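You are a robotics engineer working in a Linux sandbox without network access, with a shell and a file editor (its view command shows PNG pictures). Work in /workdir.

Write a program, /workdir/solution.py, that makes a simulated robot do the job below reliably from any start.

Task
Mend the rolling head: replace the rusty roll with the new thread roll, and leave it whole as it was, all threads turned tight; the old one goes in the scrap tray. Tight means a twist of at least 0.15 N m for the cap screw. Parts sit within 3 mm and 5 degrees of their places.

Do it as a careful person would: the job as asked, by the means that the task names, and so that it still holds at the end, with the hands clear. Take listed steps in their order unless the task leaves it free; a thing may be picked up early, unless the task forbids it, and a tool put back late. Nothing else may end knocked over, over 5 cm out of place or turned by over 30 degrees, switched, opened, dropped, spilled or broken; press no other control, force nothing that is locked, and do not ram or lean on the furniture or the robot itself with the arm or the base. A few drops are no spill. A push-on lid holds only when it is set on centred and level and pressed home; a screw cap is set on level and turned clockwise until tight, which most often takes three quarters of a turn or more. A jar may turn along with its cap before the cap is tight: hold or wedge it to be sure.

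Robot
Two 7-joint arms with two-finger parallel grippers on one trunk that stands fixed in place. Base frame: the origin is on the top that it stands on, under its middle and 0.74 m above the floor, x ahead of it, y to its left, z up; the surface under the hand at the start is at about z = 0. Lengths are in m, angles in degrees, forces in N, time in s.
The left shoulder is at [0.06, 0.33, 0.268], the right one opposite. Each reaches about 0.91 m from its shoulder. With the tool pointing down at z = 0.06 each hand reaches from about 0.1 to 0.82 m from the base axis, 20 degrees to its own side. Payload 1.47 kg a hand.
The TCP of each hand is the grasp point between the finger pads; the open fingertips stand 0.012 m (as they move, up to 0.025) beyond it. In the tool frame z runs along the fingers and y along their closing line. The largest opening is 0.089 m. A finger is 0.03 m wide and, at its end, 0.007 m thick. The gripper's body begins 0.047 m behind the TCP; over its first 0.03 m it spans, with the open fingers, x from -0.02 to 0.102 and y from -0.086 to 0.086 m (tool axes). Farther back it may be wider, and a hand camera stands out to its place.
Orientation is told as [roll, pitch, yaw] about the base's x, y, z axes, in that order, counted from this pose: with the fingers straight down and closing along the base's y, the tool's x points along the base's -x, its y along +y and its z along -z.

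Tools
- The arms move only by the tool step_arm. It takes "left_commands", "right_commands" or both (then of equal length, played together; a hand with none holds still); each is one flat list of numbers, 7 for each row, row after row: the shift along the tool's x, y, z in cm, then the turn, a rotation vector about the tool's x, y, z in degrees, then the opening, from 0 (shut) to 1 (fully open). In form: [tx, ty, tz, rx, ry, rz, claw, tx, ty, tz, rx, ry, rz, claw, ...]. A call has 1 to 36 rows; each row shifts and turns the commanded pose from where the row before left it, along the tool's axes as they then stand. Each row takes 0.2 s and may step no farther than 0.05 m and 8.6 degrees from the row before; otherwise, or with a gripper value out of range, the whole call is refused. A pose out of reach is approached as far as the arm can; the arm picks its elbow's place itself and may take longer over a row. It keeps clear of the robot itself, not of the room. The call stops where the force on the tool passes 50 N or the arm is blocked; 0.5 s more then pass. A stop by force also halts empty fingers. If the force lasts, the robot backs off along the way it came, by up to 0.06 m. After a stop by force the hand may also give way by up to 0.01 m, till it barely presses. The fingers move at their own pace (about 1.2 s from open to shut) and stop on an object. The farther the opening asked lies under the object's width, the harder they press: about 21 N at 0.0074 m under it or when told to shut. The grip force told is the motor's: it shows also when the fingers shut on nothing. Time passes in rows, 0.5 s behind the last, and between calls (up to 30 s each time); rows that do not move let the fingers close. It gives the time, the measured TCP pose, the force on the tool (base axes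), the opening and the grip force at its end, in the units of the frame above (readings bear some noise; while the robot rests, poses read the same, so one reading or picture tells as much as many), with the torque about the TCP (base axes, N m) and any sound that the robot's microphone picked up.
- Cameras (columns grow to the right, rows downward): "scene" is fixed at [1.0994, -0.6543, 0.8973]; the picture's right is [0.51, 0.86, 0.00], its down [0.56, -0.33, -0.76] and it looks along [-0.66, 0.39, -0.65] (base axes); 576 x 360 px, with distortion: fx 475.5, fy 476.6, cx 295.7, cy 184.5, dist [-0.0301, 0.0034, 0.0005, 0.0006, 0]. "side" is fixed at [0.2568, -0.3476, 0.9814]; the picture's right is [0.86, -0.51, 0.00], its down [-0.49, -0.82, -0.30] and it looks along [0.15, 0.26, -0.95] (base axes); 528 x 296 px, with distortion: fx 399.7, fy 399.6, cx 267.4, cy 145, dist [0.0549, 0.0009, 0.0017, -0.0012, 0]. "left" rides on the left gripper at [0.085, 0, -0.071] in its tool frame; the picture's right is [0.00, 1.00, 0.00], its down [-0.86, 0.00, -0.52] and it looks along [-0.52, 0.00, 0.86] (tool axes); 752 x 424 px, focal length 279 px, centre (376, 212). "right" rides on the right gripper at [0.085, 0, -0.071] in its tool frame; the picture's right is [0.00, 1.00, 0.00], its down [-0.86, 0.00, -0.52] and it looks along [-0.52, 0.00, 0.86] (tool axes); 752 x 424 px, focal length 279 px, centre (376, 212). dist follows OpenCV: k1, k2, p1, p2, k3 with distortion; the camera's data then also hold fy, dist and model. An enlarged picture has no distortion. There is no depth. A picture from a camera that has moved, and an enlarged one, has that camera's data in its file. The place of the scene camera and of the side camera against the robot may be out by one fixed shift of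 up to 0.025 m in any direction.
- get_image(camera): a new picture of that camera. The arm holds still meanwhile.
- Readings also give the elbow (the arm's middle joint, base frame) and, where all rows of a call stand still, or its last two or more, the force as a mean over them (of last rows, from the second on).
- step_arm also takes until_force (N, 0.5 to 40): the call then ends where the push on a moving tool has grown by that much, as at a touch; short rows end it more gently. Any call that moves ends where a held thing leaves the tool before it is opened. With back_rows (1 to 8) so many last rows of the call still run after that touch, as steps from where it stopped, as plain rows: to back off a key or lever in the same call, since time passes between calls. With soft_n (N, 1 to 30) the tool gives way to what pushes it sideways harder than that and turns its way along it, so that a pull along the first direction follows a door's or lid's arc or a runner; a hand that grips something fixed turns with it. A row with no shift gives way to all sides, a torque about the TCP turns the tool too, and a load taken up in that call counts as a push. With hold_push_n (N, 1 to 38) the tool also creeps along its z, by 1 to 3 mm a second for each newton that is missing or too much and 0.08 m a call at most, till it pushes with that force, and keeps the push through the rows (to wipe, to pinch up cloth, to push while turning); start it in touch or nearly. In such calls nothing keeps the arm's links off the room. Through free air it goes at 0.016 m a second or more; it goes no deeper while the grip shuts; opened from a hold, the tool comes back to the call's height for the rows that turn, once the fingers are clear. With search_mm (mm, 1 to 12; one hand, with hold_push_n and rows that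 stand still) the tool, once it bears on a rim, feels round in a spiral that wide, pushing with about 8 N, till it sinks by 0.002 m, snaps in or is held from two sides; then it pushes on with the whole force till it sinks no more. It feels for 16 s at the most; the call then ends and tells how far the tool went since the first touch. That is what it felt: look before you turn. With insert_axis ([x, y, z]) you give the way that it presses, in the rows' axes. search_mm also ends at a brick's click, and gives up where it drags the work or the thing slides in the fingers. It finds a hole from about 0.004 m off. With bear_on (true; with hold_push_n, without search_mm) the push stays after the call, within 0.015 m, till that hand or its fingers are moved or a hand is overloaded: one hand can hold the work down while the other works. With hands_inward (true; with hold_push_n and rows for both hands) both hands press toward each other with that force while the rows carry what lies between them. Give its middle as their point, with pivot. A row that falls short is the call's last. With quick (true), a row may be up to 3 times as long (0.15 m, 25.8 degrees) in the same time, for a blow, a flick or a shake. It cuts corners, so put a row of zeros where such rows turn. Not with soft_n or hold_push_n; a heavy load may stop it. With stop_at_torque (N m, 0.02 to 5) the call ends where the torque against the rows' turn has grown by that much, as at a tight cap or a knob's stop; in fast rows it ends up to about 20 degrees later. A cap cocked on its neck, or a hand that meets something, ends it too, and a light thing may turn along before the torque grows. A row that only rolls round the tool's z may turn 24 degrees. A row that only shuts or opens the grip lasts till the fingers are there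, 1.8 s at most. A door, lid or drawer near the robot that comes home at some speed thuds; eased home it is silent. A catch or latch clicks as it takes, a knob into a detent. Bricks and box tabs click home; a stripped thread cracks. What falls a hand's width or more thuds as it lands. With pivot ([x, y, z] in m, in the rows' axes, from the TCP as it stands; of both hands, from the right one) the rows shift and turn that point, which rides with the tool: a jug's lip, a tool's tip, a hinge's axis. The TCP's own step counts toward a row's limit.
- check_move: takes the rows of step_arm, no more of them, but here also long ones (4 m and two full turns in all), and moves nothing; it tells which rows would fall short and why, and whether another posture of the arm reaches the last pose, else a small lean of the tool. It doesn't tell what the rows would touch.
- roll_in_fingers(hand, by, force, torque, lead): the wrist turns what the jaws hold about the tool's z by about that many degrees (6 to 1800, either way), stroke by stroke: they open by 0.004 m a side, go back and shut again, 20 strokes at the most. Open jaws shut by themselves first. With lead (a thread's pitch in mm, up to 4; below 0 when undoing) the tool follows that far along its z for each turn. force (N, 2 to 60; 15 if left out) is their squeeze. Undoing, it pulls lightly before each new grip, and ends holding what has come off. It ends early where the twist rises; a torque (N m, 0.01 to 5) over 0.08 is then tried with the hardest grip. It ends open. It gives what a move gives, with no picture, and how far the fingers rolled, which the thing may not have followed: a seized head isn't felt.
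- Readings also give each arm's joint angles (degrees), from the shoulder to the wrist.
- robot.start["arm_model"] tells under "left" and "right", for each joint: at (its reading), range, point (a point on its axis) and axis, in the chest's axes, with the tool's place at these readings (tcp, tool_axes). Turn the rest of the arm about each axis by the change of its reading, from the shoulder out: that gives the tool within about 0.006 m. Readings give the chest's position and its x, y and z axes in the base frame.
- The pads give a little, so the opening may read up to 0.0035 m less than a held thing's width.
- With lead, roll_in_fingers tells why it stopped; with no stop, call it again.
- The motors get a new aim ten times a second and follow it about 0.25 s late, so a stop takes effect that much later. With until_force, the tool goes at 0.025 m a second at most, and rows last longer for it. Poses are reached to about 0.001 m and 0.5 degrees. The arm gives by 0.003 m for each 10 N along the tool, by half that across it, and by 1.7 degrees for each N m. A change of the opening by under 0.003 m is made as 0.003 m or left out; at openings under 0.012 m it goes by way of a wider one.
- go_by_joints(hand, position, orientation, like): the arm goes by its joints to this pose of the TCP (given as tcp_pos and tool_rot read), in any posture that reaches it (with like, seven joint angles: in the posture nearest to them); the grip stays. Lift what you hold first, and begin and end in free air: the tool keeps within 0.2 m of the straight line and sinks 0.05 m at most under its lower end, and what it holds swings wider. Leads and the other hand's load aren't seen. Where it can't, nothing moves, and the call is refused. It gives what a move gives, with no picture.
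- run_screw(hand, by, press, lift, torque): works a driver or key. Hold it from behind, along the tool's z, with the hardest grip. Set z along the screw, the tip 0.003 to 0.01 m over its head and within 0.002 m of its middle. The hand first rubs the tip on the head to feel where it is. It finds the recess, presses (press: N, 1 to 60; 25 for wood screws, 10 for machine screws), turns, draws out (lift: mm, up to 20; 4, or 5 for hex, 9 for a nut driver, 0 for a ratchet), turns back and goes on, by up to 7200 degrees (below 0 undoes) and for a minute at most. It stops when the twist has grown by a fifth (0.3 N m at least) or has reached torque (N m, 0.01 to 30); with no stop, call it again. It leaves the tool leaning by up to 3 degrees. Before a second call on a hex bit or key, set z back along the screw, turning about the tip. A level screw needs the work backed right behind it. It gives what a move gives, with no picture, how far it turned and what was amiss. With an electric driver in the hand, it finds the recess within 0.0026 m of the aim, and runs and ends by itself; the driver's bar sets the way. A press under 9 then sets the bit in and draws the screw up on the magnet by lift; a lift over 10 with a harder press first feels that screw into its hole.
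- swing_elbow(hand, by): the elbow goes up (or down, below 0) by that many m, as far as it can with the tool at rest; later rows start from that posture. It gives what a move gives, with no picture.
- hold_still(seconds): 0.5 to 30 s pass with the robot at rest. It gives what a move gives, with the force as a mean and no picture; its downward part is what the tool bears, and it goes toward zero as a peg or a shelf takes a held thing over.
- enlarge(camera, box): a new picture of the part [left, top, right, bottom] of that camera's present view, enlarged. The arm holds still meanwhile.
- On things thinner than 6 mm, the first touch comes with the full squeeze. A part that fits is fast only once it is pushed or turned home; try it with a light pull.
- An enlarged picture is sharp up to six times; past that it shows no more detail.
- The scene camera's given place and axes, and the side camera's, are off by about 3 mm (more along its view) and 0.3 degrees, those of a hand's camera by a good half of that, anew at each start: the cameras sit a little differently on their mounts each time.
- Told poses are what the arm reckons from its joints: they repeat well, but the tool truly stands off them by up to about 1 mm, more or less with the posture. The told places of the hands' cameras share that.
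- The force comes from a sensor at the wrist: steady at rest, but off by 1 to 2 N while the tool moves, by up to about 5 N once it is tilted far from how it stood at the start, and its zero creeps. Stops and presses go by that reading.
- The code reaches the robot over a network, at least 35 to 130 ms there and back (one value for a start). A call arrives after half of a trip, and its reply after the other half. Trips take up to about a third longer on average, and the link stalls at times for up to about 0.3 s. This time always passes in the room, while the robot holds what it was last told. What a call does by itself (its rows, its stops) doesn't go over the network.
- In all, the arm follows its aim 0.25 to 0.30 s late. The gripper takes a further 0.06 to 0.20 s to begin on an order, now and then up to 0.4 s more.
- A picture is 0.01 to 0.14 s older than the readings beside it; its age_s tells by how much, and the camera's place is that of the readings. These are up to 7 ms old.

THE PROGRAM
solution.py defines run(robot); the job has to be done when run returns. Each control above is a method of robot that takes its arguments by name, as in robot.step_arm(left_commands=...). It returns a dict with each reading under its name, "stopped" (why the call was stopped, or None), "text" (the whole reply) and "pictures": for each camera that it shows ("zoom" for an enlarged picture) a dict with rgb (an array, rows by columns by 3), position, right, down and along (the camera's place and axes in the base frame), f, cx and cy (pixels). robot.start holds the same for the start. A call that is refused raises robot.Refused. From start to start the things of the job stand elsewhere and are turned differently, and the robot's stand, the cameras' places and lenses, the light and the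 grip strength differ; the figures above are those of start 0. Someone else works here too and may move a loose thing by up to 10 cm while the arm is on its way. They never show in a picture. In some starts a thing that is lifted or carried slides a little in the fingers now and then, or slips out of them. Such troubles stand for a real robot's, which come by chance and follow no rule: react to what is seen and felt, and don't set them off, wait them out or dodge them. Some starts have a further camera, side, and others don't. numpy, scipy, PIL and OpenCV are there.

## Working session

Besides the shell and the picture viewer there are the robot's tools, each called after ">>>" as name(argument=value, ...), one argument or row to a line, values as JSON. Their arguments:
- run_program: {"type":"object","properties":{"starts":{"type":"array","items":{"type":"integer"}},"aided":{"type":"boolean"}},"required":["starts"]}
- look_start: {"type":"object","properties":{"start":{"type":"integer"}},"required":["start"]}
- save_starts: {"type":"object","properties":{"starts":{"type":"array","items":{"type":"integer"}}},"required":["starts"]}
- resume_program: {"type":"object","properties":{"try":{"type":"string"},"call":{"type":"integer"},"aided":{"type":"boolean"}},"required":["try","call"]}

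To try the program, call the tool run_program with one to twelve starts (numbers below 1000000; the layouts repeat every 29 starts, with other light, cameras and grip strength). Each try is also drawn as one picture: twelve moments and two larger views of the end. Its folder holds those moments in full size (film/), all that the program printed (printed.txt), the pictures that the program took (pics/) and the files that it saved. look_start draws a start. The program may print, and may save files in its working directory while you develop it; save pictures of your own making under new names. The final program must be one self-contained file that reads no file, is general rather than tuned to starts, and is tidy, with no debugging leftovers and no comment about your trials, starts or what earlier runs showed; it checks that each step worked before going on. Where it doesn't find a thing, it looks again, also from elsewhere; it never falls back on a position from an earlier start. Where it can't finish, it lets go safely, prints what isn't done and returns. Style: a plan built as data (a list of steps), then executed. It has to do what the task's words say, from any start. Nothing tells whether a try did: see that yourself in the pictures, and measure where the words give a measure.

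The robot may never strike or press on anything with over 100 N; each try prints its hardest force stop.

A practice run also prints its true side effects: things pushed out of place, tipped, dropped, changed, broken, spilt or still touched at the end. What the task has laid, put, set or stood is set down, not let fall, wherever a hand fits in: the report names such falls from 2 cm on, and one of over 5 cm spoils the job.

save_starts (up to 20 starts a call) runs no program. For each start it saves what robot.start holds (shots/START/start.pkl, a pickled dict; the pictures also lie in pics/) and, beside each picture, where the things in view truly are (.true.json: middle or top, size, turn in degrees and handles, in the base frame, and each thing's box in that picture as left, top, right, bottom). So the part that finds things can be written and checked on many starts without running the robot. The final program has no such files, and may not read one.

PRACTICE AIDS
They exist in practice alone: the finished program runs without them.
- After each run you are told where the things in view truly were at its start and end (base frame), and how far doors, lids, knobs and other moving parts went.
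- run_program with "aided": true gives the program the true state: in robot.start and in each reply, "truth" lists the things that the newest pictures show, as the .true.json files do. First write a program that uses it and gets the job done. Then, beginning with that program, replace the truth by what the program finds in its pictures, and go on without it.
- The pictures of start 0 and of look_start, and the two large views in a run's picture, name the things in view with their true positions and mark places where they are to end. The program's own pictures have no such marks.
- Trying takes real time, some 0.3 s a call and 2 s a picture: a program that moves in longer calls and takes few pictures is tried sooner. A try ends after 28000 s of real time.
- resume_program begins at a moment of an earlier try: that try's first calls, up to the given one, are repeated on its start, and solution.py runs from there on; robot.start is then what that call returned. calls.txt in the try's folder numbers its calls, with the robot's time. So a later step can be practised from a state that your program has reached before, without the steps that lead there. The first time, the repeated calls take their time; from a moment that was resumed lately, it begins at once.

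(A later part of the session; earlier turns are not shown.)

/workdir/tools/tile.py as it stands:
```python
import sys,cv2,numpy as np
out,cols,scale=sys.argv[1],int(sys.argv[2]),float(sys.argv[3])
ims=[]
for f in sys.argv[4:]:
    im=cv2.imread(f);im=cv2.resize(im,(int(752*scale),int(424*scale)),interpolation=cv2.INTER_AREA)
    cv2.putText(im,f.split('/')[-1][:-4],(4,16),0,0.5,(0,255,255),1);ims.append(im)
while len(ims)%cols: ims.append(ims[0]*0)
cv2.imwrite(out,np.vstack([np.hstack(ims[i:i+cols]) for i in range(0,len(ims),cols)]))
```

```bash
cd /workdir && sed -n '195,262p' runs/071_start1050/calls.txt | cut -c1-110 | paste - - ; echo; sed -n '200,270p' runs/071_start1055/calls.txt | cut -c1-110 | paste - - ; ls runs/071_start1050/pics | grep png | tr '\n' ' '; cat tools/show.py
```

```text
195 490.2 s step_arm	196 491.1 s step_arm
197 491.2 s enlarge	198 495.1 s step_arm
199 495.2 s enlarge	200 499.2 s step_arm
201 500.6 s swing_elbow	202 500.7 s enlarge
203 507.4 s check_move	204 508.5 s step_arm
205 512.4 s step_arm	206 513.5 s swing_elbow
207 513.6 s get_image	208 513.8 s check_move
209 515.9 s step_arm	210 517.1 s step_arm
211 517.3 s get_image	212 519.0 s step_arm
213 519.1 s enlarge	214 521.8 s step_arm
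215 524.4 s step_arm	216 526.2 s swing_elbow
217 526.3 s get_image	218 529.5 s step_arm
219 529.6 s get_image	220 532.7 s step_arm
221 532.8 s get_image	222 535.9 s step_arm
223 536.1 s get_image	224 544.0 s step_arm
225 545.7 s step_arm	226 545.9 s enlarge
227 549.8 s step_arm	228 549.9 s enlarge
229 553.8 s step_arm	230 554.0 s enlarge
231 559.7 s check_move	232 561.2 s step_arm
233 566.3 s step_arm	234 569.0 s step_arm
235 571.1 s step_arm	236 572.6 s step_arm
237 572.7 s enlarge	238 573.0 s check_move
239 574.7 s step_arm	240 579.4 s step_arm
241 579.5 s enlarge	242 580.7 s step_arm
243 582.6 s step_arm	244 582.8 s enlarge
245 584.6 s step_arm	246 587.5 s step_arm
247 589.6 s step_arm	248 591.5 s step_arm
249 593.0 s step_arm	250 593.9 s step_arm
251 594.0 s enlarge	252 594.4 s check_move
253 598.5 s step_arm	254 600.4 s step_arm
255 600.5 s get_image	256 602.1 s step_arm
257 602.3 s enlarge	258 603.4 s step_arm
259 606.3 s step_arm	260 608.0 s step_arm
261 609.5 s step_arm	262 611.0 s step_arm

200 480.8 s enlarge	201 487.3 s check_move
202 488.2 s step_arm	203 492.0 s step_arm
204 492.1 s get_image	205 492.2 s check_move
206 493.6 s step_arm	207 494.8 s step_arm
208 494.8 s get_image	209 496.4 s step_arm
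210 496.4 s enlarge	211 497.5 s step_arm
212 499.5 s step_arm	213 502.1 s step_arm
214 503.8 s step_arm	215 505.1 s step_arm
216 505.2 s enlarge	217 505.4 s check_move
218 507.1 s step_arm	219 508.2 s swing_elbow
220 510.7 s step_arm	221 510.8 s enlarge
222 511.9 s step_arm	223 513.4 s step_arm
224 513.5 s enlarge	225 515.2 s step_arm
226 517.9 s step_arm	227 519.3 s step_arm
228 521.1 s step_arm	229 522.5 s step_arm
230 523.2 s step_arm	231 523.3 s enlarge
232 523.5 s check_move	233 527.5 s step_arm
234 529.1 s step_arm	235 529.1 s get_image
236 530.7 s step_arm	237 530.7 s enlarge
238 531.7 s step_arm	239 534.5 s step_arm
240 536.0 s step_arm	241 537.4 s step_arm
242 539.0 s step_arm	243 541.3 s step_arm
244 543.1 s step_arm	245 544.5 s step_arm
246 544.5 s get_image	247 547.5 s step_arm
248 547.6 s get_image	249 550.6 s step_arm
250 551.7 s swing_elbow	251 551.7 s get_image
252 554.7 s step_arm	253 555.9 s swing_elbow
254 556.0 s get_image	255 562.5 s step_arm
256 564.2 s step_arm	257 564.2 s enlarge
258 568.0 s step_arm	259 568.0 s enlarge
260 571.9 s step_arm	261 573.0 s swing_elbow
262 573.1 s enlarge	263 579.8 s check_move
264 581.2 s step_arm	265 582.8 s step_arm
266 582.8 s get_image	267 584.4 s step_arm
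268 584.4 s enlarge	269 585.4 s step_arm
270 588.2 s step_arm	
000_left.png 000_right.png 000_scene.png 000_side.png 008_left.png 010_left.png 013_left.png 015_left.png 023_right.png 025_right.png 028_right.png 030_right.png 039_zoom.png 041_zoom.png 044_zoom.png 046_zoom.png 087_zoom.png 124_zoom.png 159_zoom.png 169_zoom.png 172_zoom.png 181_zoom.png 183_zoom.png 185_zoom.png 194_zoom.png 198_zoom.png 201_zoom.png 214_zoom.png 219_left.png 220_zoom.png 224_zoom.png 227_zoom.png 234_zoom.png 236_zoom.png 240_zoom.png 245_left.png 249_left.png 251_zoom.png 256_left.png 258_left.png 260_left.png 262_left.png 265_zoom.png 267_zoom.png 269_zoom.png 277_zoom.png 281_zoom.png 284_zoom.png 292_zoom.png 296_left.png 298_zoom.png 304_zoom.png 309_zoom.png 312_zoom.png 319_zoom.png 331_zoom.png 334_zoom.png 341_zoom.png 343_zoom.png 374_zoom.png 376_zoom.png 409_zoom.png 411_zoom.png 442_zoom.png 446_left.png 450_left.png 459_zoom.png 472_zoom.png 506_zoom.png 510_zoom.png 518_left.png 521_zoom.png 523_zoom.png 525_zoom.png 527_zoom.png import sys,os,glob
run=sys.argv[1]
fs=[None]+sorted((f for f in glob.glob(f'/workdir/runs/{run}/pics/*.png') if not os.path.basename(f).startswith('000_')),key=lambda f:int(os.path.basename(f).split('_')[0]))
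os.system(f'python3 /workdir/tools/tile.py /workdir/view/t.png {sys.argv[2]} {sys.argv[3]} '+' '.join(fs[int(n)] for n in sys.argv[4:]))
```

```bash
cd /workdir && sed -n '1090,1500p' solution.py
```

```text
        return views

    def look_over_table(self, out=0.36, inward=30.0):
        """Views all round from high over each arm's half of the table."""
        views = []
        for arm in sorted(self.arms, key=lambda arm: arm is not self.arm):
            self.use(arm)
            way = -inward * np.sign(arm.shoulder[1])
            views += self.look_around(at(arm.shoulder + out * unit(way), LOOKOUT_HEIGHT))
        return views

    def how_far(self, points):
        """The distance from the nearer shoulder."""
        return np.min([distance(points, arm.shoulder) for arm in self.arms], axis=0)

    def spot(self, thing, views, near=None):
        """Note where the views show the thing standing on the table, if they do."""
        allowed = self.how_far(MAP) < REACH
        if near is not None:
            allowed &= distance(MAP, near) < 0.16
        if thing.grip:
            allowed &= distance(MAP, self.places[HEAD].pos) > 0.06
        xy = sighting(views, thing, allowed) if thing.look else None
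        if xy is not None:
            self.places[thing] = Place(at(xy, 0.0), self.places[thing].yaw if thing in self.places else 0.0)
        return xy is not None

    def twins(self, thing):
        """The middles of the parts that stay on the head and may be taken for this one."""
        return np.array([self.pin(index, z + twin.height / 2) for index in (1, 2)
                         for twin, z in ((NEW_ROLL, ROLL_SEAT), (WASHER, WASHER_SEAT))])

    def could_lie_at(self, thing, points):
        """Which of these points are in the open, and not within another part of its colour."""
        free = self.room.clearance(at(points, 0.0), self.places) > 0.8 * points[..., 2]
        taken = [(middle, 0.02) for middle in self.twins(thing)]
        taken += [(place.middle(other), other.radius + 0.005) for other, place in self.places.items()
                  if other is not thing and other.body and other.body.keys() & thing.body.keys()]
        apart = np.all([np.linalg.norm(points - middle, axis=-1) > size for middle, size in taken], axis=0)
        return (self.how_far(points) < LEANING_REACH) & free & apart

    def examine(self, thing, near):
        """Note how the thing lies with its middle near this point, if close views show it there."""
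        if distance(near, self.arm.shoulder) > 0.66:
            self.use(min(self.arms, key=lambda arm: distance(near, arm.shoulder)))
        arm, views = self.arm, []
        arm.set_gap(FULL_GAP)
        for z, back in ((0.17, 0.0), (0.33, 0.09)):
            for yaw in arm.heading(near) + np.array(arm.in_turn((60, 180, 300))):
                pos = arm.over(near[:2] - back * unit(yaw), z, 0.22, EASY_REACH)
                if z > 0.3 or self.room.hand_clearance(pos, pointing_down(yaw), FULL_GAP, []) > 0.01:
                    self.go_to_look(pos, yaw)
                    views.append(arm.look_closely(near, thing.radius + 0.035))
            views = [view for view in views if view.shows(view.project(near))]
            if len(views) > 2:
                break
        place, was = views and fit_lying(views, thing, near, self.twins(thing)), self.places[thing]
        if place and thing.period:
            place = place._replace(yaw=was.yaw + wrap(place.yaw - was.yaw, thing.period))
        elif place and place.is_level:
            place = place._replace(yaw=bearing(place.pos - self.places[HEAD].pos))
        self.places[thing] = place or was
        return bool(place)

    def follow_up(self, thing, views):
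        """Find the thing by what these views suggest."""
        standing = self.spot(thing, views)
        if not thing.body:
            return standing
        points = [self.places[thing].middle(thing)] if standing else []
        points += leads(views, thing, lambda points: self.could_lie_at(thing, points))
        return any(self.examine(thing, point) for point in points)

    def search(self, thing):
        """Find a thing anew: at its last place, then around there, then everywhere."""
        arm, place = self.arm, self.places[thing]
        found = (place.pos[2] > 0 and self.examine(thing, place.middle(thing))
                 or self.follow_up(thing, self.look_around(arm.over(place.pos, 0.33, 0.25, 0.55)))
                 or not self.hold and self.follow_up(thing, self.look_over_table()))
        self.use(arm)
        if not found:
            raise Trouble(f"the {thing.name} is nowhere to be seen")

    # Choosing how to turn the hand.

    def best_yaw(self, pos_at, yaws, gap, ignore, pitch_at=lambda yaw: 0.0, least_room=-np.inf):
        """The yaw, of these, at which the hand reaches pos_at(yaw) with the most room; or None.

        A yaw at which a grip has just failed counts as having less room.
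        """
        arm = self.arm

        def room(yaw):
            room = self.room.hand_clearance(pos_at(yaw), pointing_down(yaw, pitch_at(yaw)), gap, ignore)
            return min(room, 0.03) - 0.02 * sum(abs(wrap(yaw - failed)) < 25 for failed in self.failed_yaws)

        def cost(yaw):
            wrist = arm.wrist(pos_at(yaw), yaw)
            turning = (3e-5 if self.hold else 1e-5) * abs(wrist - arm.wrist_now())
            return 2e-5 * abs(wrist - 180) + turning - room(yaw)

        yaws = [yaw for yaw in yaws if arm.wrist_allows(pos_at(yaw), yaw) and room(yaw) > least_room]
        yaws.sort(key=cost)
        return next((yaw for yaw in yaws[:8] if arm.reaches(pos_at(yaw), yaw, pitch_at(yaw))), None)

    def yaws_at(self, thing, place):
        """The tool yaws at which the fingers fit on the thing, closing about level."""
        if thing.period:
            yaws = place.yaw + np.arange(0, 360, 60 if thing is PLATE else 180)
            askew = np.abs(place.tilt(yaws + 90))
            return yaws[askew < askew.min() + 2]
        if not place.is_level:
            return bearing(place.axis) + np.array([0, 180])
        if place.on_head and (self.is_on_pin(place) or not self.failed_yaws):
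            return place.yaw + np.array([0, 180])
        return self.arm.heading(place.pos) + WRISTS

    def is_on_pin(self, place):
        return distance(place.pos, self.pin(0)) < 0.006

    @staticmethod
    def grip_pos(thing, place, yaw, pitch):
        """Where the TCP stands to take the thing; a slanting hand takes it near the pads' lower corner."""
        grip, middle, slant = thing.grip, place.middle(thing), np.radians(abs(pitch))
        offset = grip.offset * np.cos(np.radians(3 * (yaw - place.yaw)))
        if pitch and not grip.offset:
            offset = -np.sign(pitch) * np.clip(0.015 - (middle[2] / 2 - 0.0005) / np.sin(slant), 0, 0.0105)
        to_table = (middle[2] - 0.001 - (0.015 - abs(offset)) * np.sin(slant)) / np.cos(slant)
        depth = min(thing.height / 2 - grip.tips, to_table)
        return middle + pointing_down(yaw, pitch) @ [-offset, 0, depth - fingertip(grip.width)]

    def choose_grip(self, thing):
        """Yaw and pitch for taking the thing; turns to the other arm if the main one falls short."""
        place = self.places[thing]
        ignore = [thing, HEAD] if place.on_head else [thing]

        def matching(yaw):
            return np.clip(place.tilt(yaw), PITCHES[0], 25.0) if abs(place.tilt(yaw)) < 60 else 0.0

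        options = ((room, arm) for room in (-0.005, -np.inf) for arm in self.arms_near(place.pos))
        for least_room, arm in options:
            ways = [(self.yaws_at(thing, place), matching)]
            if place.is_level and not thing.period:
                ways += [(arm.heading(place.pos) + OUTWARD, lambda yaw, lean=lean: lean) for lean in LEANS]
                ways = ways[np.digitize(distance(place.pos, arm.shoulder), [0.195, 0.14]):]
            for yaws, pitch_at in ways:
                yaw = self.best_yaw(lambda yaw: self.grip_pos(thing, place, yaw, pitch_at(yaw)), yaws,
                                    thing.grip.width + 0.012, ignore, pitch_at, least_room)
                if yaw is not None:
                    return yaw, pitch_at(yaw)
        raise OutOfReach(f"the {thing.name} is out of reach")

    # Taking.

    def set_hold(self, hold):
        self.hold, self.arm.hang = hold, hold.hang if hold else 0.0

    def is_lost(self):
        return bool(self.hold) and self.arm.gap < self.hold.thing.grip.width - 0.005

    def check_hold(self):
        """Measure how the held thing sits; if it has left the fingers, find it and give False."""
        arm, hold, thing = self.arm, self.hold, self.hold.thing
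        for _ in range(2):
            if self.is_lost() or thing.edges is None or hold.measure(arm):
                break
        self.set_hold(None if self.is_lost() else hold)
        if not self.hold:
            last = self.places[thing].pos
            self.places[thing] = Place(last if distance(arm.pos, last) < 0.04 else at(arm.pos, 0.0),
                                       yaw_and_pitch(arm.axes)[0] + hold.spin)
            self.search(thing)
        return bool(self.hold)

    def home_in(self, thing, gap):
        """Bring the open hand just above a thing that stands on the table; its yaw and pitch, or None."""
        yaw, pitch = self.choose_grip(thing)
        arm, was = self.arm, self.places[thing]
        self.go(self.grip_pos(thing, was, yaw, pitch), yaw, pitch)
        arm.set_gap(gap)
        if self.spot(thing, [arm.look()], near=was.pos):
            pos = self.places[thing].pos
            if distance(pos, was.pos) > 0.015:
                return None
            hemmed_in = any(distance(pos, self.places[tall].pos) < 0.1 for tall in (HEAD, KEY))
            arm.move(at(self.grip_pos(thing, self.places[thing], yaw, pitch), 0.145 if hemmed_in else 0.095))
            view = arm.look_closely(at(pos, thing.height), thing.radius + 0.015)
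            place = fit_standing(view, thing, pos, 0.008)
            if place:
                turned = wrap(place.yaw - was.yaw, thing.period) if thing.period else 0.0
                self.places[thing] = Place(place.pos, was.yaw + turned)
                return yaw + turned, pitch
        self.search(thing)
        return self.choose_grip(thing)

    def grasp(self, thing, yaw, pitch, gap):
        """Lower the fingers around the thing and shut them; False if they do not get it."""
        arm, place = self.arm, self.places[thing]
        pos, axes = self.grip_pos(thing, place, yaw, pitch), pointing_down(yaw, pitch)
        start = pos - (thing.height + 0.012 + thing.radius * (1 - place.axis[2])) * axes[:, 2]
        if distance(start, arm.aim) > 0.015 or np.linalg.norm(turn_between(arm.aim_axes, axes)) > 15:
            self.go(start, yaw, pitch)
        arm.set_gap(gap)
        arm.feel(start, axes, step=0.005)
        if arm.feel(pos, axes) or arm.pos[2] < pos[2] + 0.25 * thing.height:
            arm.set_gap(0.0)
            if abs(arm.gap - thing.grip.width) < 0.003:
                top = (place.pos + thing.height * place.axis - arm.pos) @ arm.axes
                spin = place.yaw - yaw if thing.period else 0.0
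                self.set_hold(Hold(thing, np.array([*top, place.tilt(yaw) - pitch, spin])))
        return bool(self.hold)

    def lift(self, place, yaw):
        """Lift what has just been grasped at this place; False if it is stuck.

        The plate goes up slowly: screws that rest in the mouth of their thread need time to follow.
        """
        arm, rise = self.arm, 0.015
        if place.on_head:
            rise = max(rise, self.hover(self.hold.thing, place) + 0.002)
            if 0 < abs(place.tilt(yaw)) < 20:
                arm.press(*self.hold.tool_at(place.pos + 0.0025 * UP, yaw))
                arm.press(arm.aim + at(arm.given(), 0.0))
        start = arm.aim
        arm.feel(start + rise * UP, step=0.0004 if self.hold.thing is PLATE else 0.004, limit=14.0)
        if self.is_lost() or arm.pos[2] > start[2] + rise - 0.003:
            return True
        arm.feel(start)
        return False

    @staticmethod
    def hover(thing, seat):
        """How far above a seat the thing, with any screws that hang in it, is clear of the pins."""
        return PIN_TOP + 0.006 + 0.005 * (thing is PLATE) - seat.pos[2]

    def try_to_take(self, thing):
        """Pick the thing up, or else find out where it is now."""
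        place = self.places[thing]
        gap = min(thing.grip.width + (0.007 if place.on_head or thing is PLATE else 0.014), FULL_GAP)
        standing = thing.look and place.is_level and place.pos[2] == 0
        grip = self.home_in(thing, gap) if standing else self.choose_grip(thing)
        if grip is None:
            return False
        if self.grasp(thing, *grip, gap) and self.lift(self.places[thing], grip[0]):
            self.failed_yaws = []
            return self.check_hold()
        self.failed_yaws.append(grip[0])
        self.let_go(gap)
        self.search(thing)
        return False

    def take(self, thing):
        for _ in range(3 * TRIES):
            try:
                if self.hold or self.try_to_take(thing):
                    return
                lies_badly = len(self.failed_yaws) > 2
            except OutOfReach:
                lies_badly = True
            if lies_badly and thing is not PLATE and not self.is_on_pin(self.places[thing]):
                self.drag(thing)
        raise Trouble(f"the {thing.name} cannot be picked up")

    def drag(self, thing):
        """Set the fingertips on the top of a thing that lies badly, and draw it towards the open."""
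        place = self.places[thing]
        points = place.pos + np.vstack(list(thing.body.values())) @ (place.lean @ turn("z", place.yaw)).T
        top = points[points[:, 2] > points[:, 2].max() - 0.003].mean(0)
        ways = np.arange(0, 360, 30) if place.axis[2] > 0.7 else bearing(place.axis) + np.array([0, 180])
        paths = at(top[:2] + np.multiply.outer([0.02, 0.05, 0.08], unit(ways)), 0.0)
        awkward = 3 * np.maximum(self.how_far(paths), EASY_REACH) - np.minimum(paths[..., 0], TRUNK_GAP)
        way = ways[(self.room.clearance(paths, [thing]) - awkward).sum(0).argmax()]
        if top[2] > place.pos[2] + 0.045:       # a shaft that stands up is pushed over from behind
            top = top - at(0.022 * unit(way), 0.012)
        for pitch, arm in ((pitch, arm) for pitch in (0.0, *LEANS) for arm in self.arms_near(top)):
            def touch(yaw):
                return top - pointing_down(yaw, pitch) @ [-0.015 * np.sign(pitch), 0.0, fingertip(0.0)]

            yaws = arm.heading(top) + OUTWARD if pitch else way + np.arange(0, 360, 90)
            yaw = self.best_yaw(touch, yaws, 0.0, [thing, HEAD, PLATE], lambda yaw: pitch)
            if yaw is not None:
                self.go(touch(yaw), yaw, pitch)
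                arm.set_gap(0.0)
                arm.feel(touch(yaw) + 0.015 * UP, step=0.005)
                arm.feel(touch(yaw) - 0.008 * UP)
                arm.press(arm.aim - 0.0015 * UP)
                arm.feel(arm.aim + at(0.06 * unit(way), 0.0), limit=15.0)
                self.let_go(0.0)
                self.failed_yaws = []
                self.places[thing] = Place(at(place.pos, 0.0))
                return self.search(thing)
        raise OutOfReach(f"the {thing.name} is out of reach")

    def take_squarely(self, thing):
        """Have the thing upright in the main hand, setting it down and taking it anew if need be."""
        for _ in range(TRIES):
            self.take(thing)
            if self.arm is self.main and abs(self.hold.tilt) < (18 if thing is PLATE else 8):
                return
            self.set_aside()
        raise Trouble(f"the {thing.name} does not sit squarely in the fingers")

    # Putting.

    def let_go(self, gap):
        """Open the fingers this far and draw them up clear."""
        self.arm.set_gap(gap)
        self.set_hold(None)
        self.arm.move(at(self.arm.aim, max(self.arm.aim[2], CLEAR_HEIGHT + 0.026)), step=0.015)

    def carry_to(self, place, yaws, ignore):
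        """Carry the held thing to above this place; the tool's yaw, or None if it does not get there."""
        hold, thing = self.hold, self.hold.thing
        yaw = self.best_yaw(lambda yaw: hold.tool_at(place.pos, yaw)[0], yaws, thing.grip.width + 0.008,
                            [thing, *ignore], lambda yaw: hold.pitch)
        if yaw is None:
            return None
        pos, _ = hold.tool_at(place.pos + self.hover(thing, place) * UP, yaw)
        self.go(pos, yaw, hold.pitch, hop=place.on_head and distance(pos, self.arm.aim) < 0.05)
        return yaw if self.check_hold() else None

    def ease_in(self, pos, axes):
        """Go down to pos, giving way to the taper that the held thing catches on; how far it gave way."""
        arm, aside = self.arm, np.zeros(3)
        arm.feel(pos, axes, step=0.003, limit=11.0)
        for _ in range(8):
            if arm.pos[2] > pos[2] + 0.0012 and not self.is_lost():
                aside += np.clip(2 * at(arm.given(), 0.0), -0.0012, 0.0012)
                arm.press(at(pos + aside, max(pos[2], arm.pos[2] - 0.0025)), axes)
        return aside + at(arm.given(), 0.0)

    def lower(self, foot, yaw, hover, entered=None):
        """Lower the held thing, slowly from the hover height on; how far short of foot it stops.

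        A thing that goes on pins is eased in as far as the entered height.  Gives None if it is lost.
        """
        arm = self.arm
        pos, axes = self.hold.tool_at(foot, yaw)
        if arm.aim[2] > pos[2] + hover + 0.027:
            arm.move(pos + (hover + 0.025) * UP, axes, step=0.015)
        if arm.aim[2] > pos[2] + hover + 0.005:
            arm.feel(pos + hover * UP, axes, step=0.005)
            if not self.check_hold():
                return None
        pos, axes = self.hold.tool_at(foot, yaw)
        if np.linalg.norm(pos + hover * UP - arm.aim) > 0.0004:
            arm.move(pos + hover * UP, axes, step=0.005)
        if entered is not None:
            pos = pos + self.ease_in(pos + entered * UP, axes)
        if entered is None or arm.pos[2] < pos[2] + entered + 0.002:
            arm.feel(pos - 0.0015 * UP, axes, step=0.003, limit=11.0)
        return arm.pos[2] - pos[2] if not self.is_lost() or self.check_hold() else None

    def try_to_set_down(self, pos, yaws, ignore=()):
        """Set the held thing down at pos, with the tool at one of these yaws; True if that is done."""
        thing = self.hold.thing
        yaw = self.carry_to(Place(pos), yaws, ignore)
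        short = None if yaw is None else self.lower(pos, yaw, 0.012)
        if short is None:
            return False
        if short > 0.008:
            self.arm.move(self.arm.aim + 0.03 * UP, step=0.01)
            return False
        self.places[thing] = Place(pos, yaw + self.hold.spin)
        self.let_go(thing.grip.width + 0.008)
        return True

    def set_aside(self, near=None, yaws_at=None):
        """Set the held thing on a free spot of the table that the main arm reaches."""
        thing, near = self.hold.thing, self.arm.pos if near is None else near
        for spot in self.room.free_spots(thing, near, {self.arm, self.main}):
            self.try_to_set_down(spot, yaws_at(spot) if yaws_at else self.arm.heading(spot) + WRISTS)
            if not self.hold:
                return
        raise Trouble(f"there is no free spot for the {thing.name}")

    def set_down_here(self):
        """Lower the held thing onto whatever is under it."""
        for _ in range(TRIES):
            self.arm.feel(at(self.arm.aim, 0.0), step=0.005)
            if self.arm.push()[2] > 2.0 or self.is_lost():
                break
        self.places[self.hold.thing] = Place(at(self.arm.pos, 0.0))
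        self.let_go(self.hold.thing.grip.width + 0.012)


# ---------------------------------------------------------------- the hex key

KEY_DEPTH = 0.004           # the TCP takes the handle so far under its middle
KEY_BITE = 0.0042           # how deep the key goes into a screw's socket
SWIVEL = 48.0               # a fallen key's shaft is this far from upright as it meets the holder
TIGHT = 0.3                 # N m: twice the least that counts as tight
UNDO, DO_UP = 1, -1


class KeyWork(Workbench):
    """Taking the key from its holder, turning screws with it, and putting it back."""

    key_yaw = None          # how its handle stood at first

    def go_over_key(self, pos, yaws):
        """Go above pos at the best of these yaws, by way of the head if the wrist needs room to turn."""
        for _ in range(2):
            yaw = self.best_yaw(lambda yaw: pos, yaws, 0.04, [KEY])
            if yaw is not None:
                self.go(at(pos, 0.18), yaw)
                return yaw
            self.go(self.pin(0), self.arm.heading(self.pin(0)) + 180)
        raise Trouble("the hex key is out of reach")

    def find_key(self):
```

```bash
cd /workdir && P=runs/071_start1050/pics && python3 tools/tile.py view/a.png 4 0.6 $P/219_left.png $P/220_zoom.png $P/224_zoom.png $P/227_zoom.png $P/234_zoom.png $P/236_zoom.png $P/240_zoom.png $P/245_left.png $P/249_left.png $P/251_zoom.png $P/256_left.png $P/265_zoom.png; for s in 071_start1055 071_start1057 073_start20417 073_start66990 073_start104729; do echo $s; ls runs/$s/pics | grep png | tr '\n' ' '; echo; done
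```

```text
071_start1055
000_left.png 000_right.png 000_scene.png 000_side.png 008_left.png 010_left.png 013_left.png 015_left.png 022_right.png 024_right.png 027_right.png 029_right.png 038_zoom.png 040_zoom.png 043_zoom.png 045_zoom.png 086_zoom.png 123_zoom.png 158_zoom.png 168_zoom.png 171_zoom.png 180_zoom.png 183_zoom.png 185_zoom.png 194_zoom.png 198_zoom.png 201_zoom.png 213_zoom.png 217_left.png 218_zoom.png 221_zoom.png 224_zoom.png 233_zoom.png 235_zoom.png 237_zoom.png 241_left.png 246_left.png 248_zoom.png 254_zoom.png 259_zoom.png 262_zoom.png 270_zoom.png 274_left.png 276_zoom.png 285_left.png 287_left.png 291_left.png 294_left.png 297_zoom.png 299_zoom.png 302_zoom.png 307_left.png 309_zoom.png 315_zoom.png 319_zoom.png 322_zoom.png 330_zoom.png 341_zoom.png 344_zoom.png 353_zoom.png 355_zoom.png 386_zoom.png 388_zoom.png 419_zoom.png 421_zoom.png 452_zoom.png 457_left.png 461_left.png 470_zoom.png 505_zoom.png 509_zoom.png 517_left.png 520_zoom.png 522_zoom.png 524_zoom.png 526_zoom.png 
071_start1057
000_left.png 000_right.png 000_scene.png 000_side.png 009_left.png 011_left.png 014_left.png 016_left.png 024_right.png 027_right.png 029_right.png 032_right.png 041_zoom.png 043_zoom.png 046_zoom.png 049_zoom.png 090_zoom.png 127_zoom.png 162_zoom.png 172_zoom.png 175_zoom.png 184_zoom.png 186_zoom.png 188_zoom.png 197_zoom.png 204_zoom.png 207_zoom.png 219_zoom.png 223_left.png 224_zoom.png 227_zoom.png 230_zoom.png 237_zoom.png 240_zoom.png 242_zoom.png 246_left.png 251_left.png 253_zoom.png 257_left.png 259_left.png 262_left.png 265_left.png 270_zoom.png 272_zoom.png 275_zoom.png 284_zoom.png 288_zoom.png 291_zoom.png 298_zoom.png 307_left.png 309_zoom.png 315_zoom.png 319_zoom.png 322_zoom.png 329_zoom.png 341_zoom.png 344_zoom.png 352_zoom.png 354_zoom.png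 386_zoom.png 388_zoom.png 419_zoom.png 421_zoom.png 452_zoom.png 456_left.png 460_left.png 469_zoom.png 502_zoom.png 506_zoom.png 515_left.png 518_zoom.png 520_zoom.png 522_zoom.png 524_zoom.png 
073_start20417
000_left.png 000_right.png 000_scene.png 000_side.png 006_left.png 009_left.png 011_left.png 015_left.png 022_right.png 024_right.png 027_right.png 029_right.png 033_zoom.png 035_zoom.png 038_zoom.png 040_zoom.png 081_zoom.png 118_zoom.png 154_zoom.png 164_zoom.png 167_zoom.png 175_zoom.png 177_zoom.png 180_zoom.png 188_zoom.png 193_zoom.png 196_zoom.png 208_zoom.png 212_right.png 213_zoom.png 216_zoom.png 219_zoom.png 226_zoom.png 229_zoom.png 232_zoom.png 236_right.png 240_right.png 243_zoom.png 247_right.png 249_right.png 252_right.png 255_right.png 259_zoom.png 262_zoom.png 265_zoom.png 276_zoom.png 280_zoom.png 283_zoom.png 291_zoom.png 296_right.png 298_zoom.png 304_zoom.png 308_zoom.png 311_zoom.png 319_zoom.png 330_zoom.png 333_zoom.png 341_zoom.png 343_zoom.png 380_zoom.png 382_zoom.png 419_zoom.png 421_zoom.png 452_zoom.png 456_right.png 460_right.png 468_zoom.png 502_zoom.png 506_zoom.png 514_right.png 517_zoom.png 519_zoom.png 521_zoom.png 523_zoom.png 
073_start66990
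000_left.png 000_right.png 000_scene.png 000_side.png 006_left.png 009_left.png 011_left.png 014_left.png 022_right.png 024_right.png 027_right.png 029_right.png 033_zoom.png 035_zoom.png 038_zoom.png 041_zoom.png 082_zoom.png 119_zoom.png 155_zoom.png 165_zoom.png 168_zoom.png 176_zoom.png 179_zoom.png 181_zoom.png 190_zoom.png 195_zoom.png 198_zoom.png 210_zoom.png 214_right.png 215_zoom.png 218_zoom.png 222_zoom.png 229_zoom.png 231_zoom.png 233_zoom.png 238_right.png 253_left.png 255_zoom.png 259_left.png 261_left.png 263_left.png 265_left.png 268_zoom.png 270_zoom.png 274_zoom.png 276_zoom.png 279_zoom.png 299_zoom.png 303_zoom.png 307_zoom.png 319_right.png 321_zoom.png 328_zoom.png 332_zoom.png 335_zoom.png 342_zoom.png 346_right.png 348_zoom.png 355_zoom.png 359_zoom.png 362_zoom.png 369_zoom.png 381_zoom.png 384_zoom.png 391_zoom.png 393_zoom.png 430_zoom.png 432_zoom.png 468_zoom.png 470_zoom.png 506_zoom.png 510_right.png 514_right.png 523_zoom.png 555_zoom.png 560_zoom.png 568_right.png 571_zoom.png 573_zoom.png 575_zoom.png 577_zoom.png 
073_start104729
000_left.png 000_right.png 000_scene.png 000_side.png 009_left.png 011_left.png 014_left.png 016_left.png 024_right.png 026_right.png 029_right.png 031_right.png 040_zoom.png 042_zoom.png 045_zoom.png 047_zoom.png 088_zoom.png 125_zoom.png 160_zoom.png 170_zoom.png 173_zoom.png 182_zoom.png 184_zoom.png 186_zoom.png 195_zoom.png 199_zoom.png 202_zoom.png 215_zoom.png 219_left.png 220_zoom.png 224_zoom.png 227_zoom.png 234_zoom.png 236_zoom.png 239_zoom.png 243_left.png 247_left.png 249_zoom.png 256_zoom.png 260_zoom.png 263_zoom.png 270_zoom.png 274_left.png 277_zoom.png 286_left.png 288_left.png 291_left.png 295_left.png 299_zoom.png 302_zoom.png 305_zoom.png 309_left.png 311_zoom.png 318_zoom.png 322_zoom.png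 325_zoom.png 332_zoom.png 344_zoom.png 347_zoom.png 355_zoom.png 357_zoom.png 394_zoom.png 396_zoom.png 433_zoom.png 435_zoom.png 471_zoom.png 475_left.png 479_left.png 487_zoom.png 522_zoom.png 526_zoom.png 534_left.png 538_zoom.png 540_zoom.png 542_zoom.png 544_zoom.png 
```

View /workdir/view/a.png

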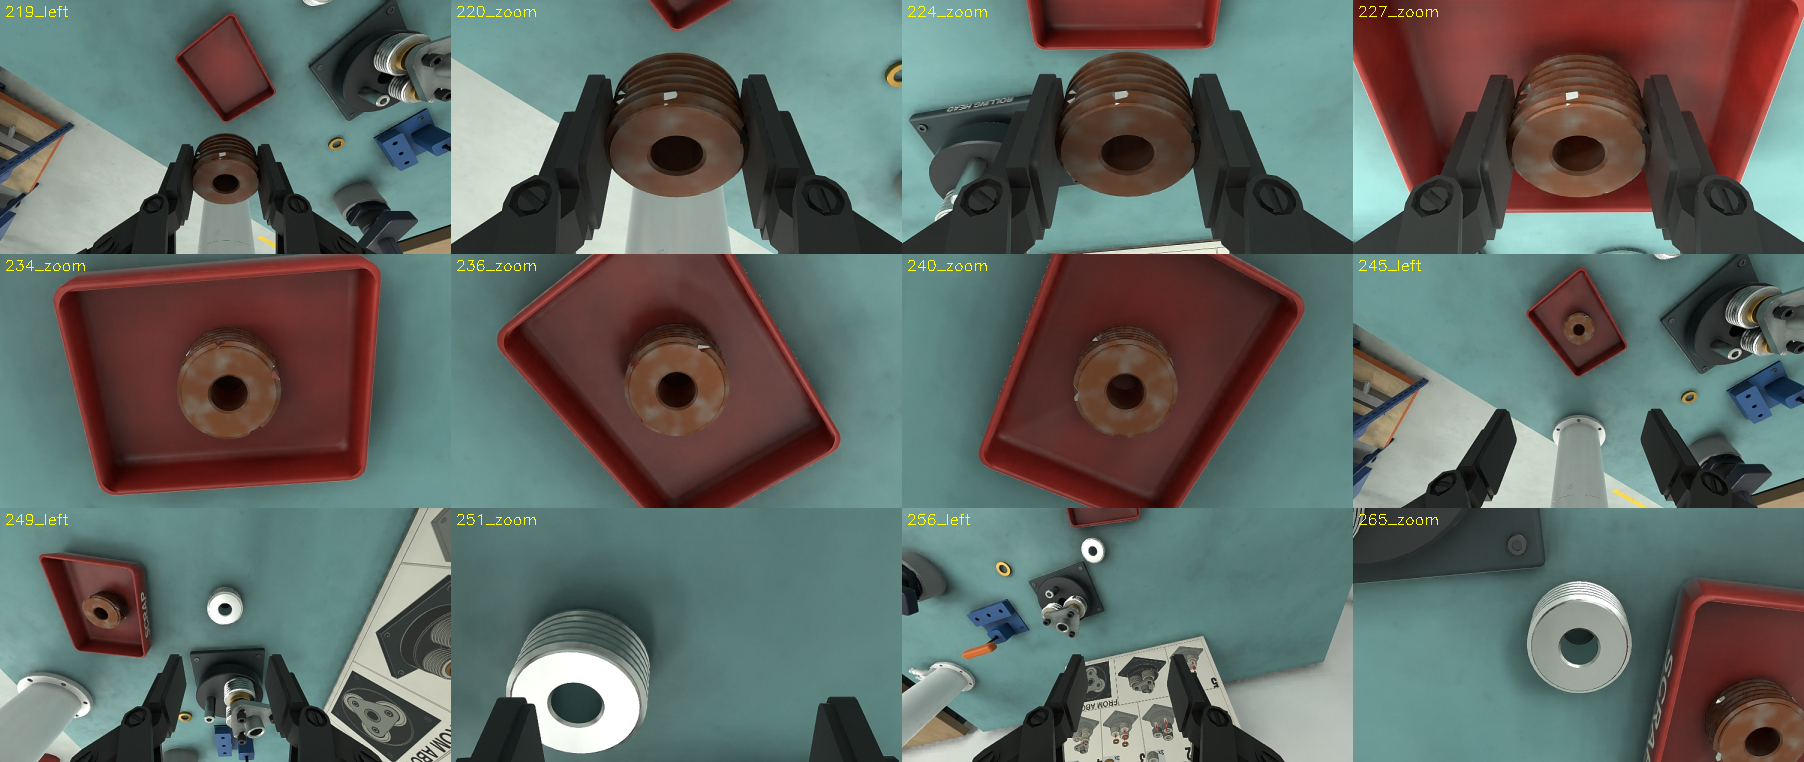

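```bash
cd /workdir && A=runs/071_start1055/pics; B=runs/071_start1057/pics; C=runs/073_start20417/pics; D=runs/073_start66990/pics; E=runs/073_start104729/pics
python3 tools/tile.py view/a.png 5 0.5 $A/248_zoom.png $A/270_zoom.png $A/274_left.png $A/276_zoom.png $A/297_zoom.png $E/249_zoom.png $E/270_zoom.png $E/274_left.png $E/277_zoom.png $E/299_zoom.png $B/246_left.png $B/251_left.png $B/253_zoom.png $B/257_left.png $B/270_zoom.png $C/236_right.png $C/240_right.png $C/243_zoom.png $C/247_right.png $C/259_zoom.png $D/238_right.png $D/253_left.png $D/255_zoom.png $D/259_left.png $D/268_zoom.png; sed -n '195,305p' runs/073_start66990/calls.txt | cut -c1-60 | paste - - - -
```

```text
195 483.7 s enlarge	196 503.4 s check_move	197 504.4 s step_arm	198 508.3 s step_arm
199 508.4 s get_image	200 508.6 s check_move	201 508.7 s check_move	202 508.8 s check_move
203 508.9 s check_move	204 508.9 s check_move	205 509.0 s check_move	206 509.1 s check_move
207 510.7 s step_arm	208 513.4 s step_arm	209 515.0 s step_arm	210 515.2 s check_move
211 517.0 s step_arm	212 522.4 s step_arm	213 523.9 s step_arm	214 524.0 s get_image
215 525.7 s step_arm	216 525.8 s enlarge	217 528.3 s step_arm	218 530.1 s step_arm
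219 530.2 s get_image	220 533.3 s step_arm	221 533.4 s get_image	222 536.5 s step_arm
223 536.5 s get_image	224 539.6 s step_arm	225 539.7 s get_image	226 547.7 s step_arm
227 549.6 s step_arm	228 549.7 s enlarge	229 553.6 s step_arm	230 553.6 s enlarge
231 555.7 s step_arm	232 559.5 s step_arm	233 559.6 s enlarge	234 563.5 s step_arm
235 563.5 s enlarge	236 564.4 s step_arm	237 565.2 s step_arm	238 565.3 s enlarge
239 595.5 s step_arm	240 596.6 s swing_elbow	241 598.2 s step_arm	242 598.3 s check_move
243 598.4 s check_move	244 598.5 s check_move	245 598.6 s check_move	246 598.7 s check_move
247 598.7 s check_move	248 598.8 s check_move	249 598.9 s check_move	250 600.8 s step_arm
251 605.8 s step_arm	252 607.5 s step_arm	253 611.9 s step_arm	254 614.6 s step_arm
255 616.6 s step_arm	256 618.0 s step_arm	257 618.1 s enlarge	258 618.4 s check_move
259 620.1 s step_arm	260 622.3 s step_arm	261 622.4 s enlarge	262 625.2 s step_arm
263 626.9 s step_arm	264 627.0 s enlarge	265 628.6 s step_arm	266 630.2 s step_arm
267 631.8 s step_arm	268 634.3 s step_arm	269 636.1 s step_arm	270 642.5 s step_arm
271 644.2 s step_arm	272 644.3 s check_move	273 646.2 s step_arm	274 650.5 s step_arm
275 652.0 s step_arm	276 652.0 s get_image	277 653.7 s step_arm	278 653.8 s enlarge
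279 654.8 s step_arm	280 656.9 s step_arm	281 659.5 s step_arm	282 661.5 s step_arm
283 663.0 s step_arm	284 663.0 s enlarge	285 663.3 s check_move	286 664.9 s step_arm
287 668.2 s step_arm	288 668.2 s enlarge	289 669.4 s step_arm	290 671.3 s step_arm
291 671.4 s enlarge	292 673.1 s step_arm	293 676.0 s step_arm	294 677.4 s step_arm
295 679.3 s step_arm	296 680.7 s step_arm	297 681.5 s step_arm	298 681.6 s enlarge
299 681.9 s check_move	300 687.0 s step_arm	301 688.4 s step_arm	302 688.5 s get_image
303 690.1 s step_arm	304 690.2 s enlarge	305 691.2 s step_arm	
```

View /workdir/view/a.png

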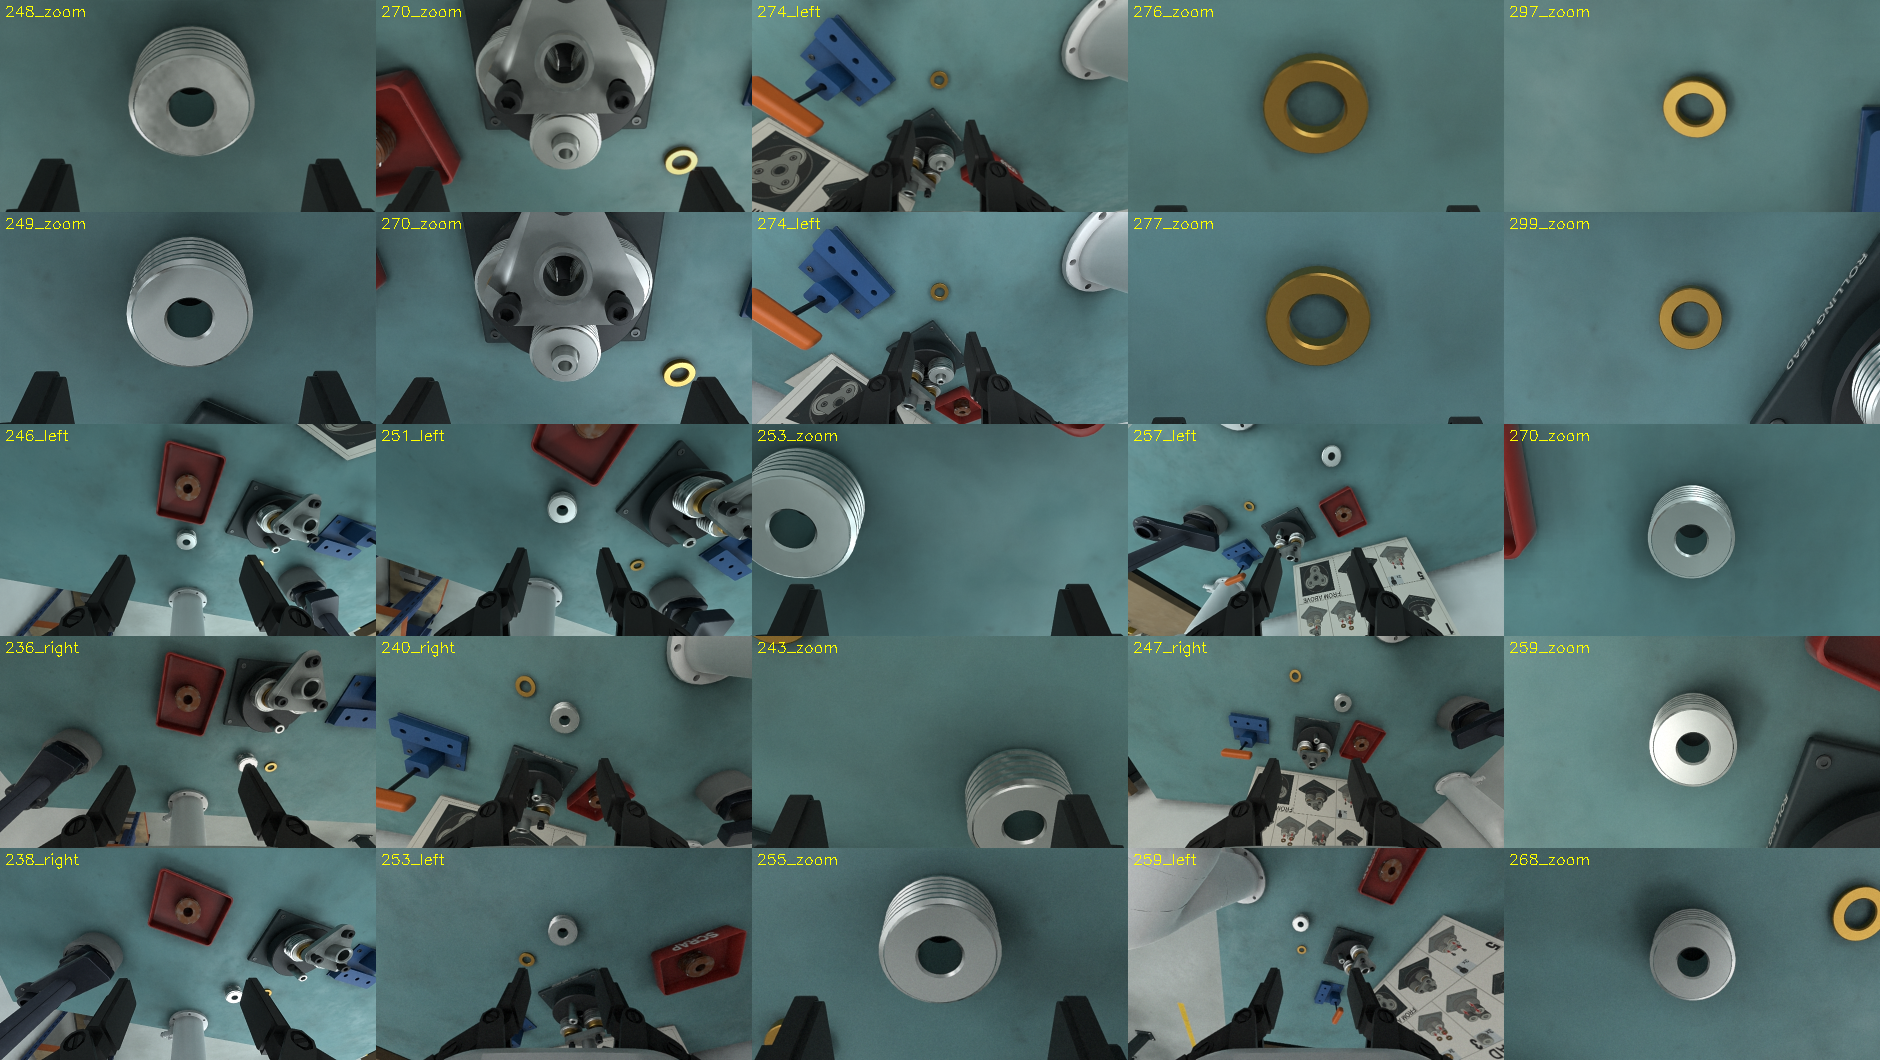

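```bash
cd /workdir && for d in runs/071_* runs/073_*; do echo "$(basename $d) img $(grep -c get_image $d/calls.txt) enl $(grep -c enlarge $d/calls.txt) calls $(wc -l < $d/calls.txt) t $(tail -1 $d/calls.txt | cut -d' ' -f2)"; done; sed -n '1,3p' runs/071_start1048/calls.txt
```

```text
071_start1048 img 15 enl 48 calls 467 t 1089.1
071_start1049 img 15 enl 50 calls 476 t 1099.5
071_start1050 img 19 enl 52 calls 478 t 1092.0
071_start1051 img 16 enl 52 calls 481 t 1078.2
071_start1052 img 15 enl 49 calls 451 t 986.7
071_start1053 img 15 enl 48 calls 473 t 1084.0
071_start1054 img 15 enl 48 calls 456 t 1031.6
071_start1055 img 20 enl 52 calls 478 t 1033.9
071_start1056 img 15 enl 48 calls 447 t 1028.2
071_start1057 img 19 enl 51 calls 473 t 1094.0
071_start1058 img 16 enl 52 calls 522 t 1145.8
071_start1059 img 15 enl 48 calls 455 t 1087.8
073_start104729 img 20 enl 52 calls 494 t 1148.7
073_start20417 img 19 enl 51 calls 474 t 1114.2
073_start250313 img 16 enl 52 calls 504 t 1137.1
073_start31766 img 15 enl 48 calls 461 t 1075.0
073_start45082 img 15 enl 48 calls 455 t 1053.7
073_start512081 img 15 enl 48 calls 462 t 1051.3
073_start58231 img 15 enl 48 calls 463 t 1076.0
073_start66990 img 20 enl 57 calls 525 t 1211.2
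073_start73514 img 15 enl 48 calls 467 t 1067.4
073_start777019 img 16 enl 54 calls 504 t 1100.0
073_start88107 img 15 enl 48 calls 456 t 1080.6
073_start91355 img 15 enl 48 calls 457 t 1040.9
1 5.4 s step_arm
2 7.0 s step_arm
3 7.8 s step_arm
```

```bash
cd /workdir && for s in 071_start1048 071_start1049 071_start1051 071_start1052 071_start1058 073_start250313 073_start777019; do echo -n "$s: "; awk '$4=="get_image"{printf "G"} $4=="enlarge"{printf "e"} $4=="step_arm"{printf "."}' runs/$s/calls.txt | sed -E 's/\.{12,}/_/g; s/\.//g'; echo; done
python3 tools/show.py 071_start1051 8 0.31 $(seq 16 63); cp view/t.png view/a.png; python3 tools/show.py 071_start1058 8 0.31 $(seq 16 63); cp view/t.png view/b.png
```

```text
071_start1048: GGGGGGGGeeee_e_e_eeeeeeeee_eGeeeeeeGGeeeeeGeeeeeeeee_ee_ee_eGGe_eeGeeee
071_start1049: GGGGGGGGeeee_e_e_eeeeeeeeeeGeeeeeeGGeeeeeGeeeeeeeeee_ee_ee_eGGee_eeGeeee
071_start1051: GGGGGGGGeeee_e_e_eeeeeeeeeeGeeeeeeGGeeeeGeeeeeGeeeeeeeee_ee_ee_eGGe_eeGeeee
071_start1052: GGGGGGGGeeee_e_e_eeeeeeeeeeGeeeeeeGGeeeeeGeeeeeeeeee_ee_ee_eGGe_eeGeeee
071_start1058: GGGGGGGGeeee_e_e_eeeeeeeeeeGeeeeeeGGeeeeGeeeeeGeeeeeeeee_ee_ee_eGGe_eeGeeee
073_start250313: GGGGGGGGeeee_e_e_eeeeeeeeeeGeeeeeeGGeeeeGeeeeeGeeeeeeeee_ee_ee_eGGe_eeGeeee
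073_start777019: GGGGGGGGeeee_e_e_eeeeeeeeeeGeeeeeeGGeeeeGeeeeeGeeeeeeeee_ee_ee_eGGe_ee_eeGeeee
```

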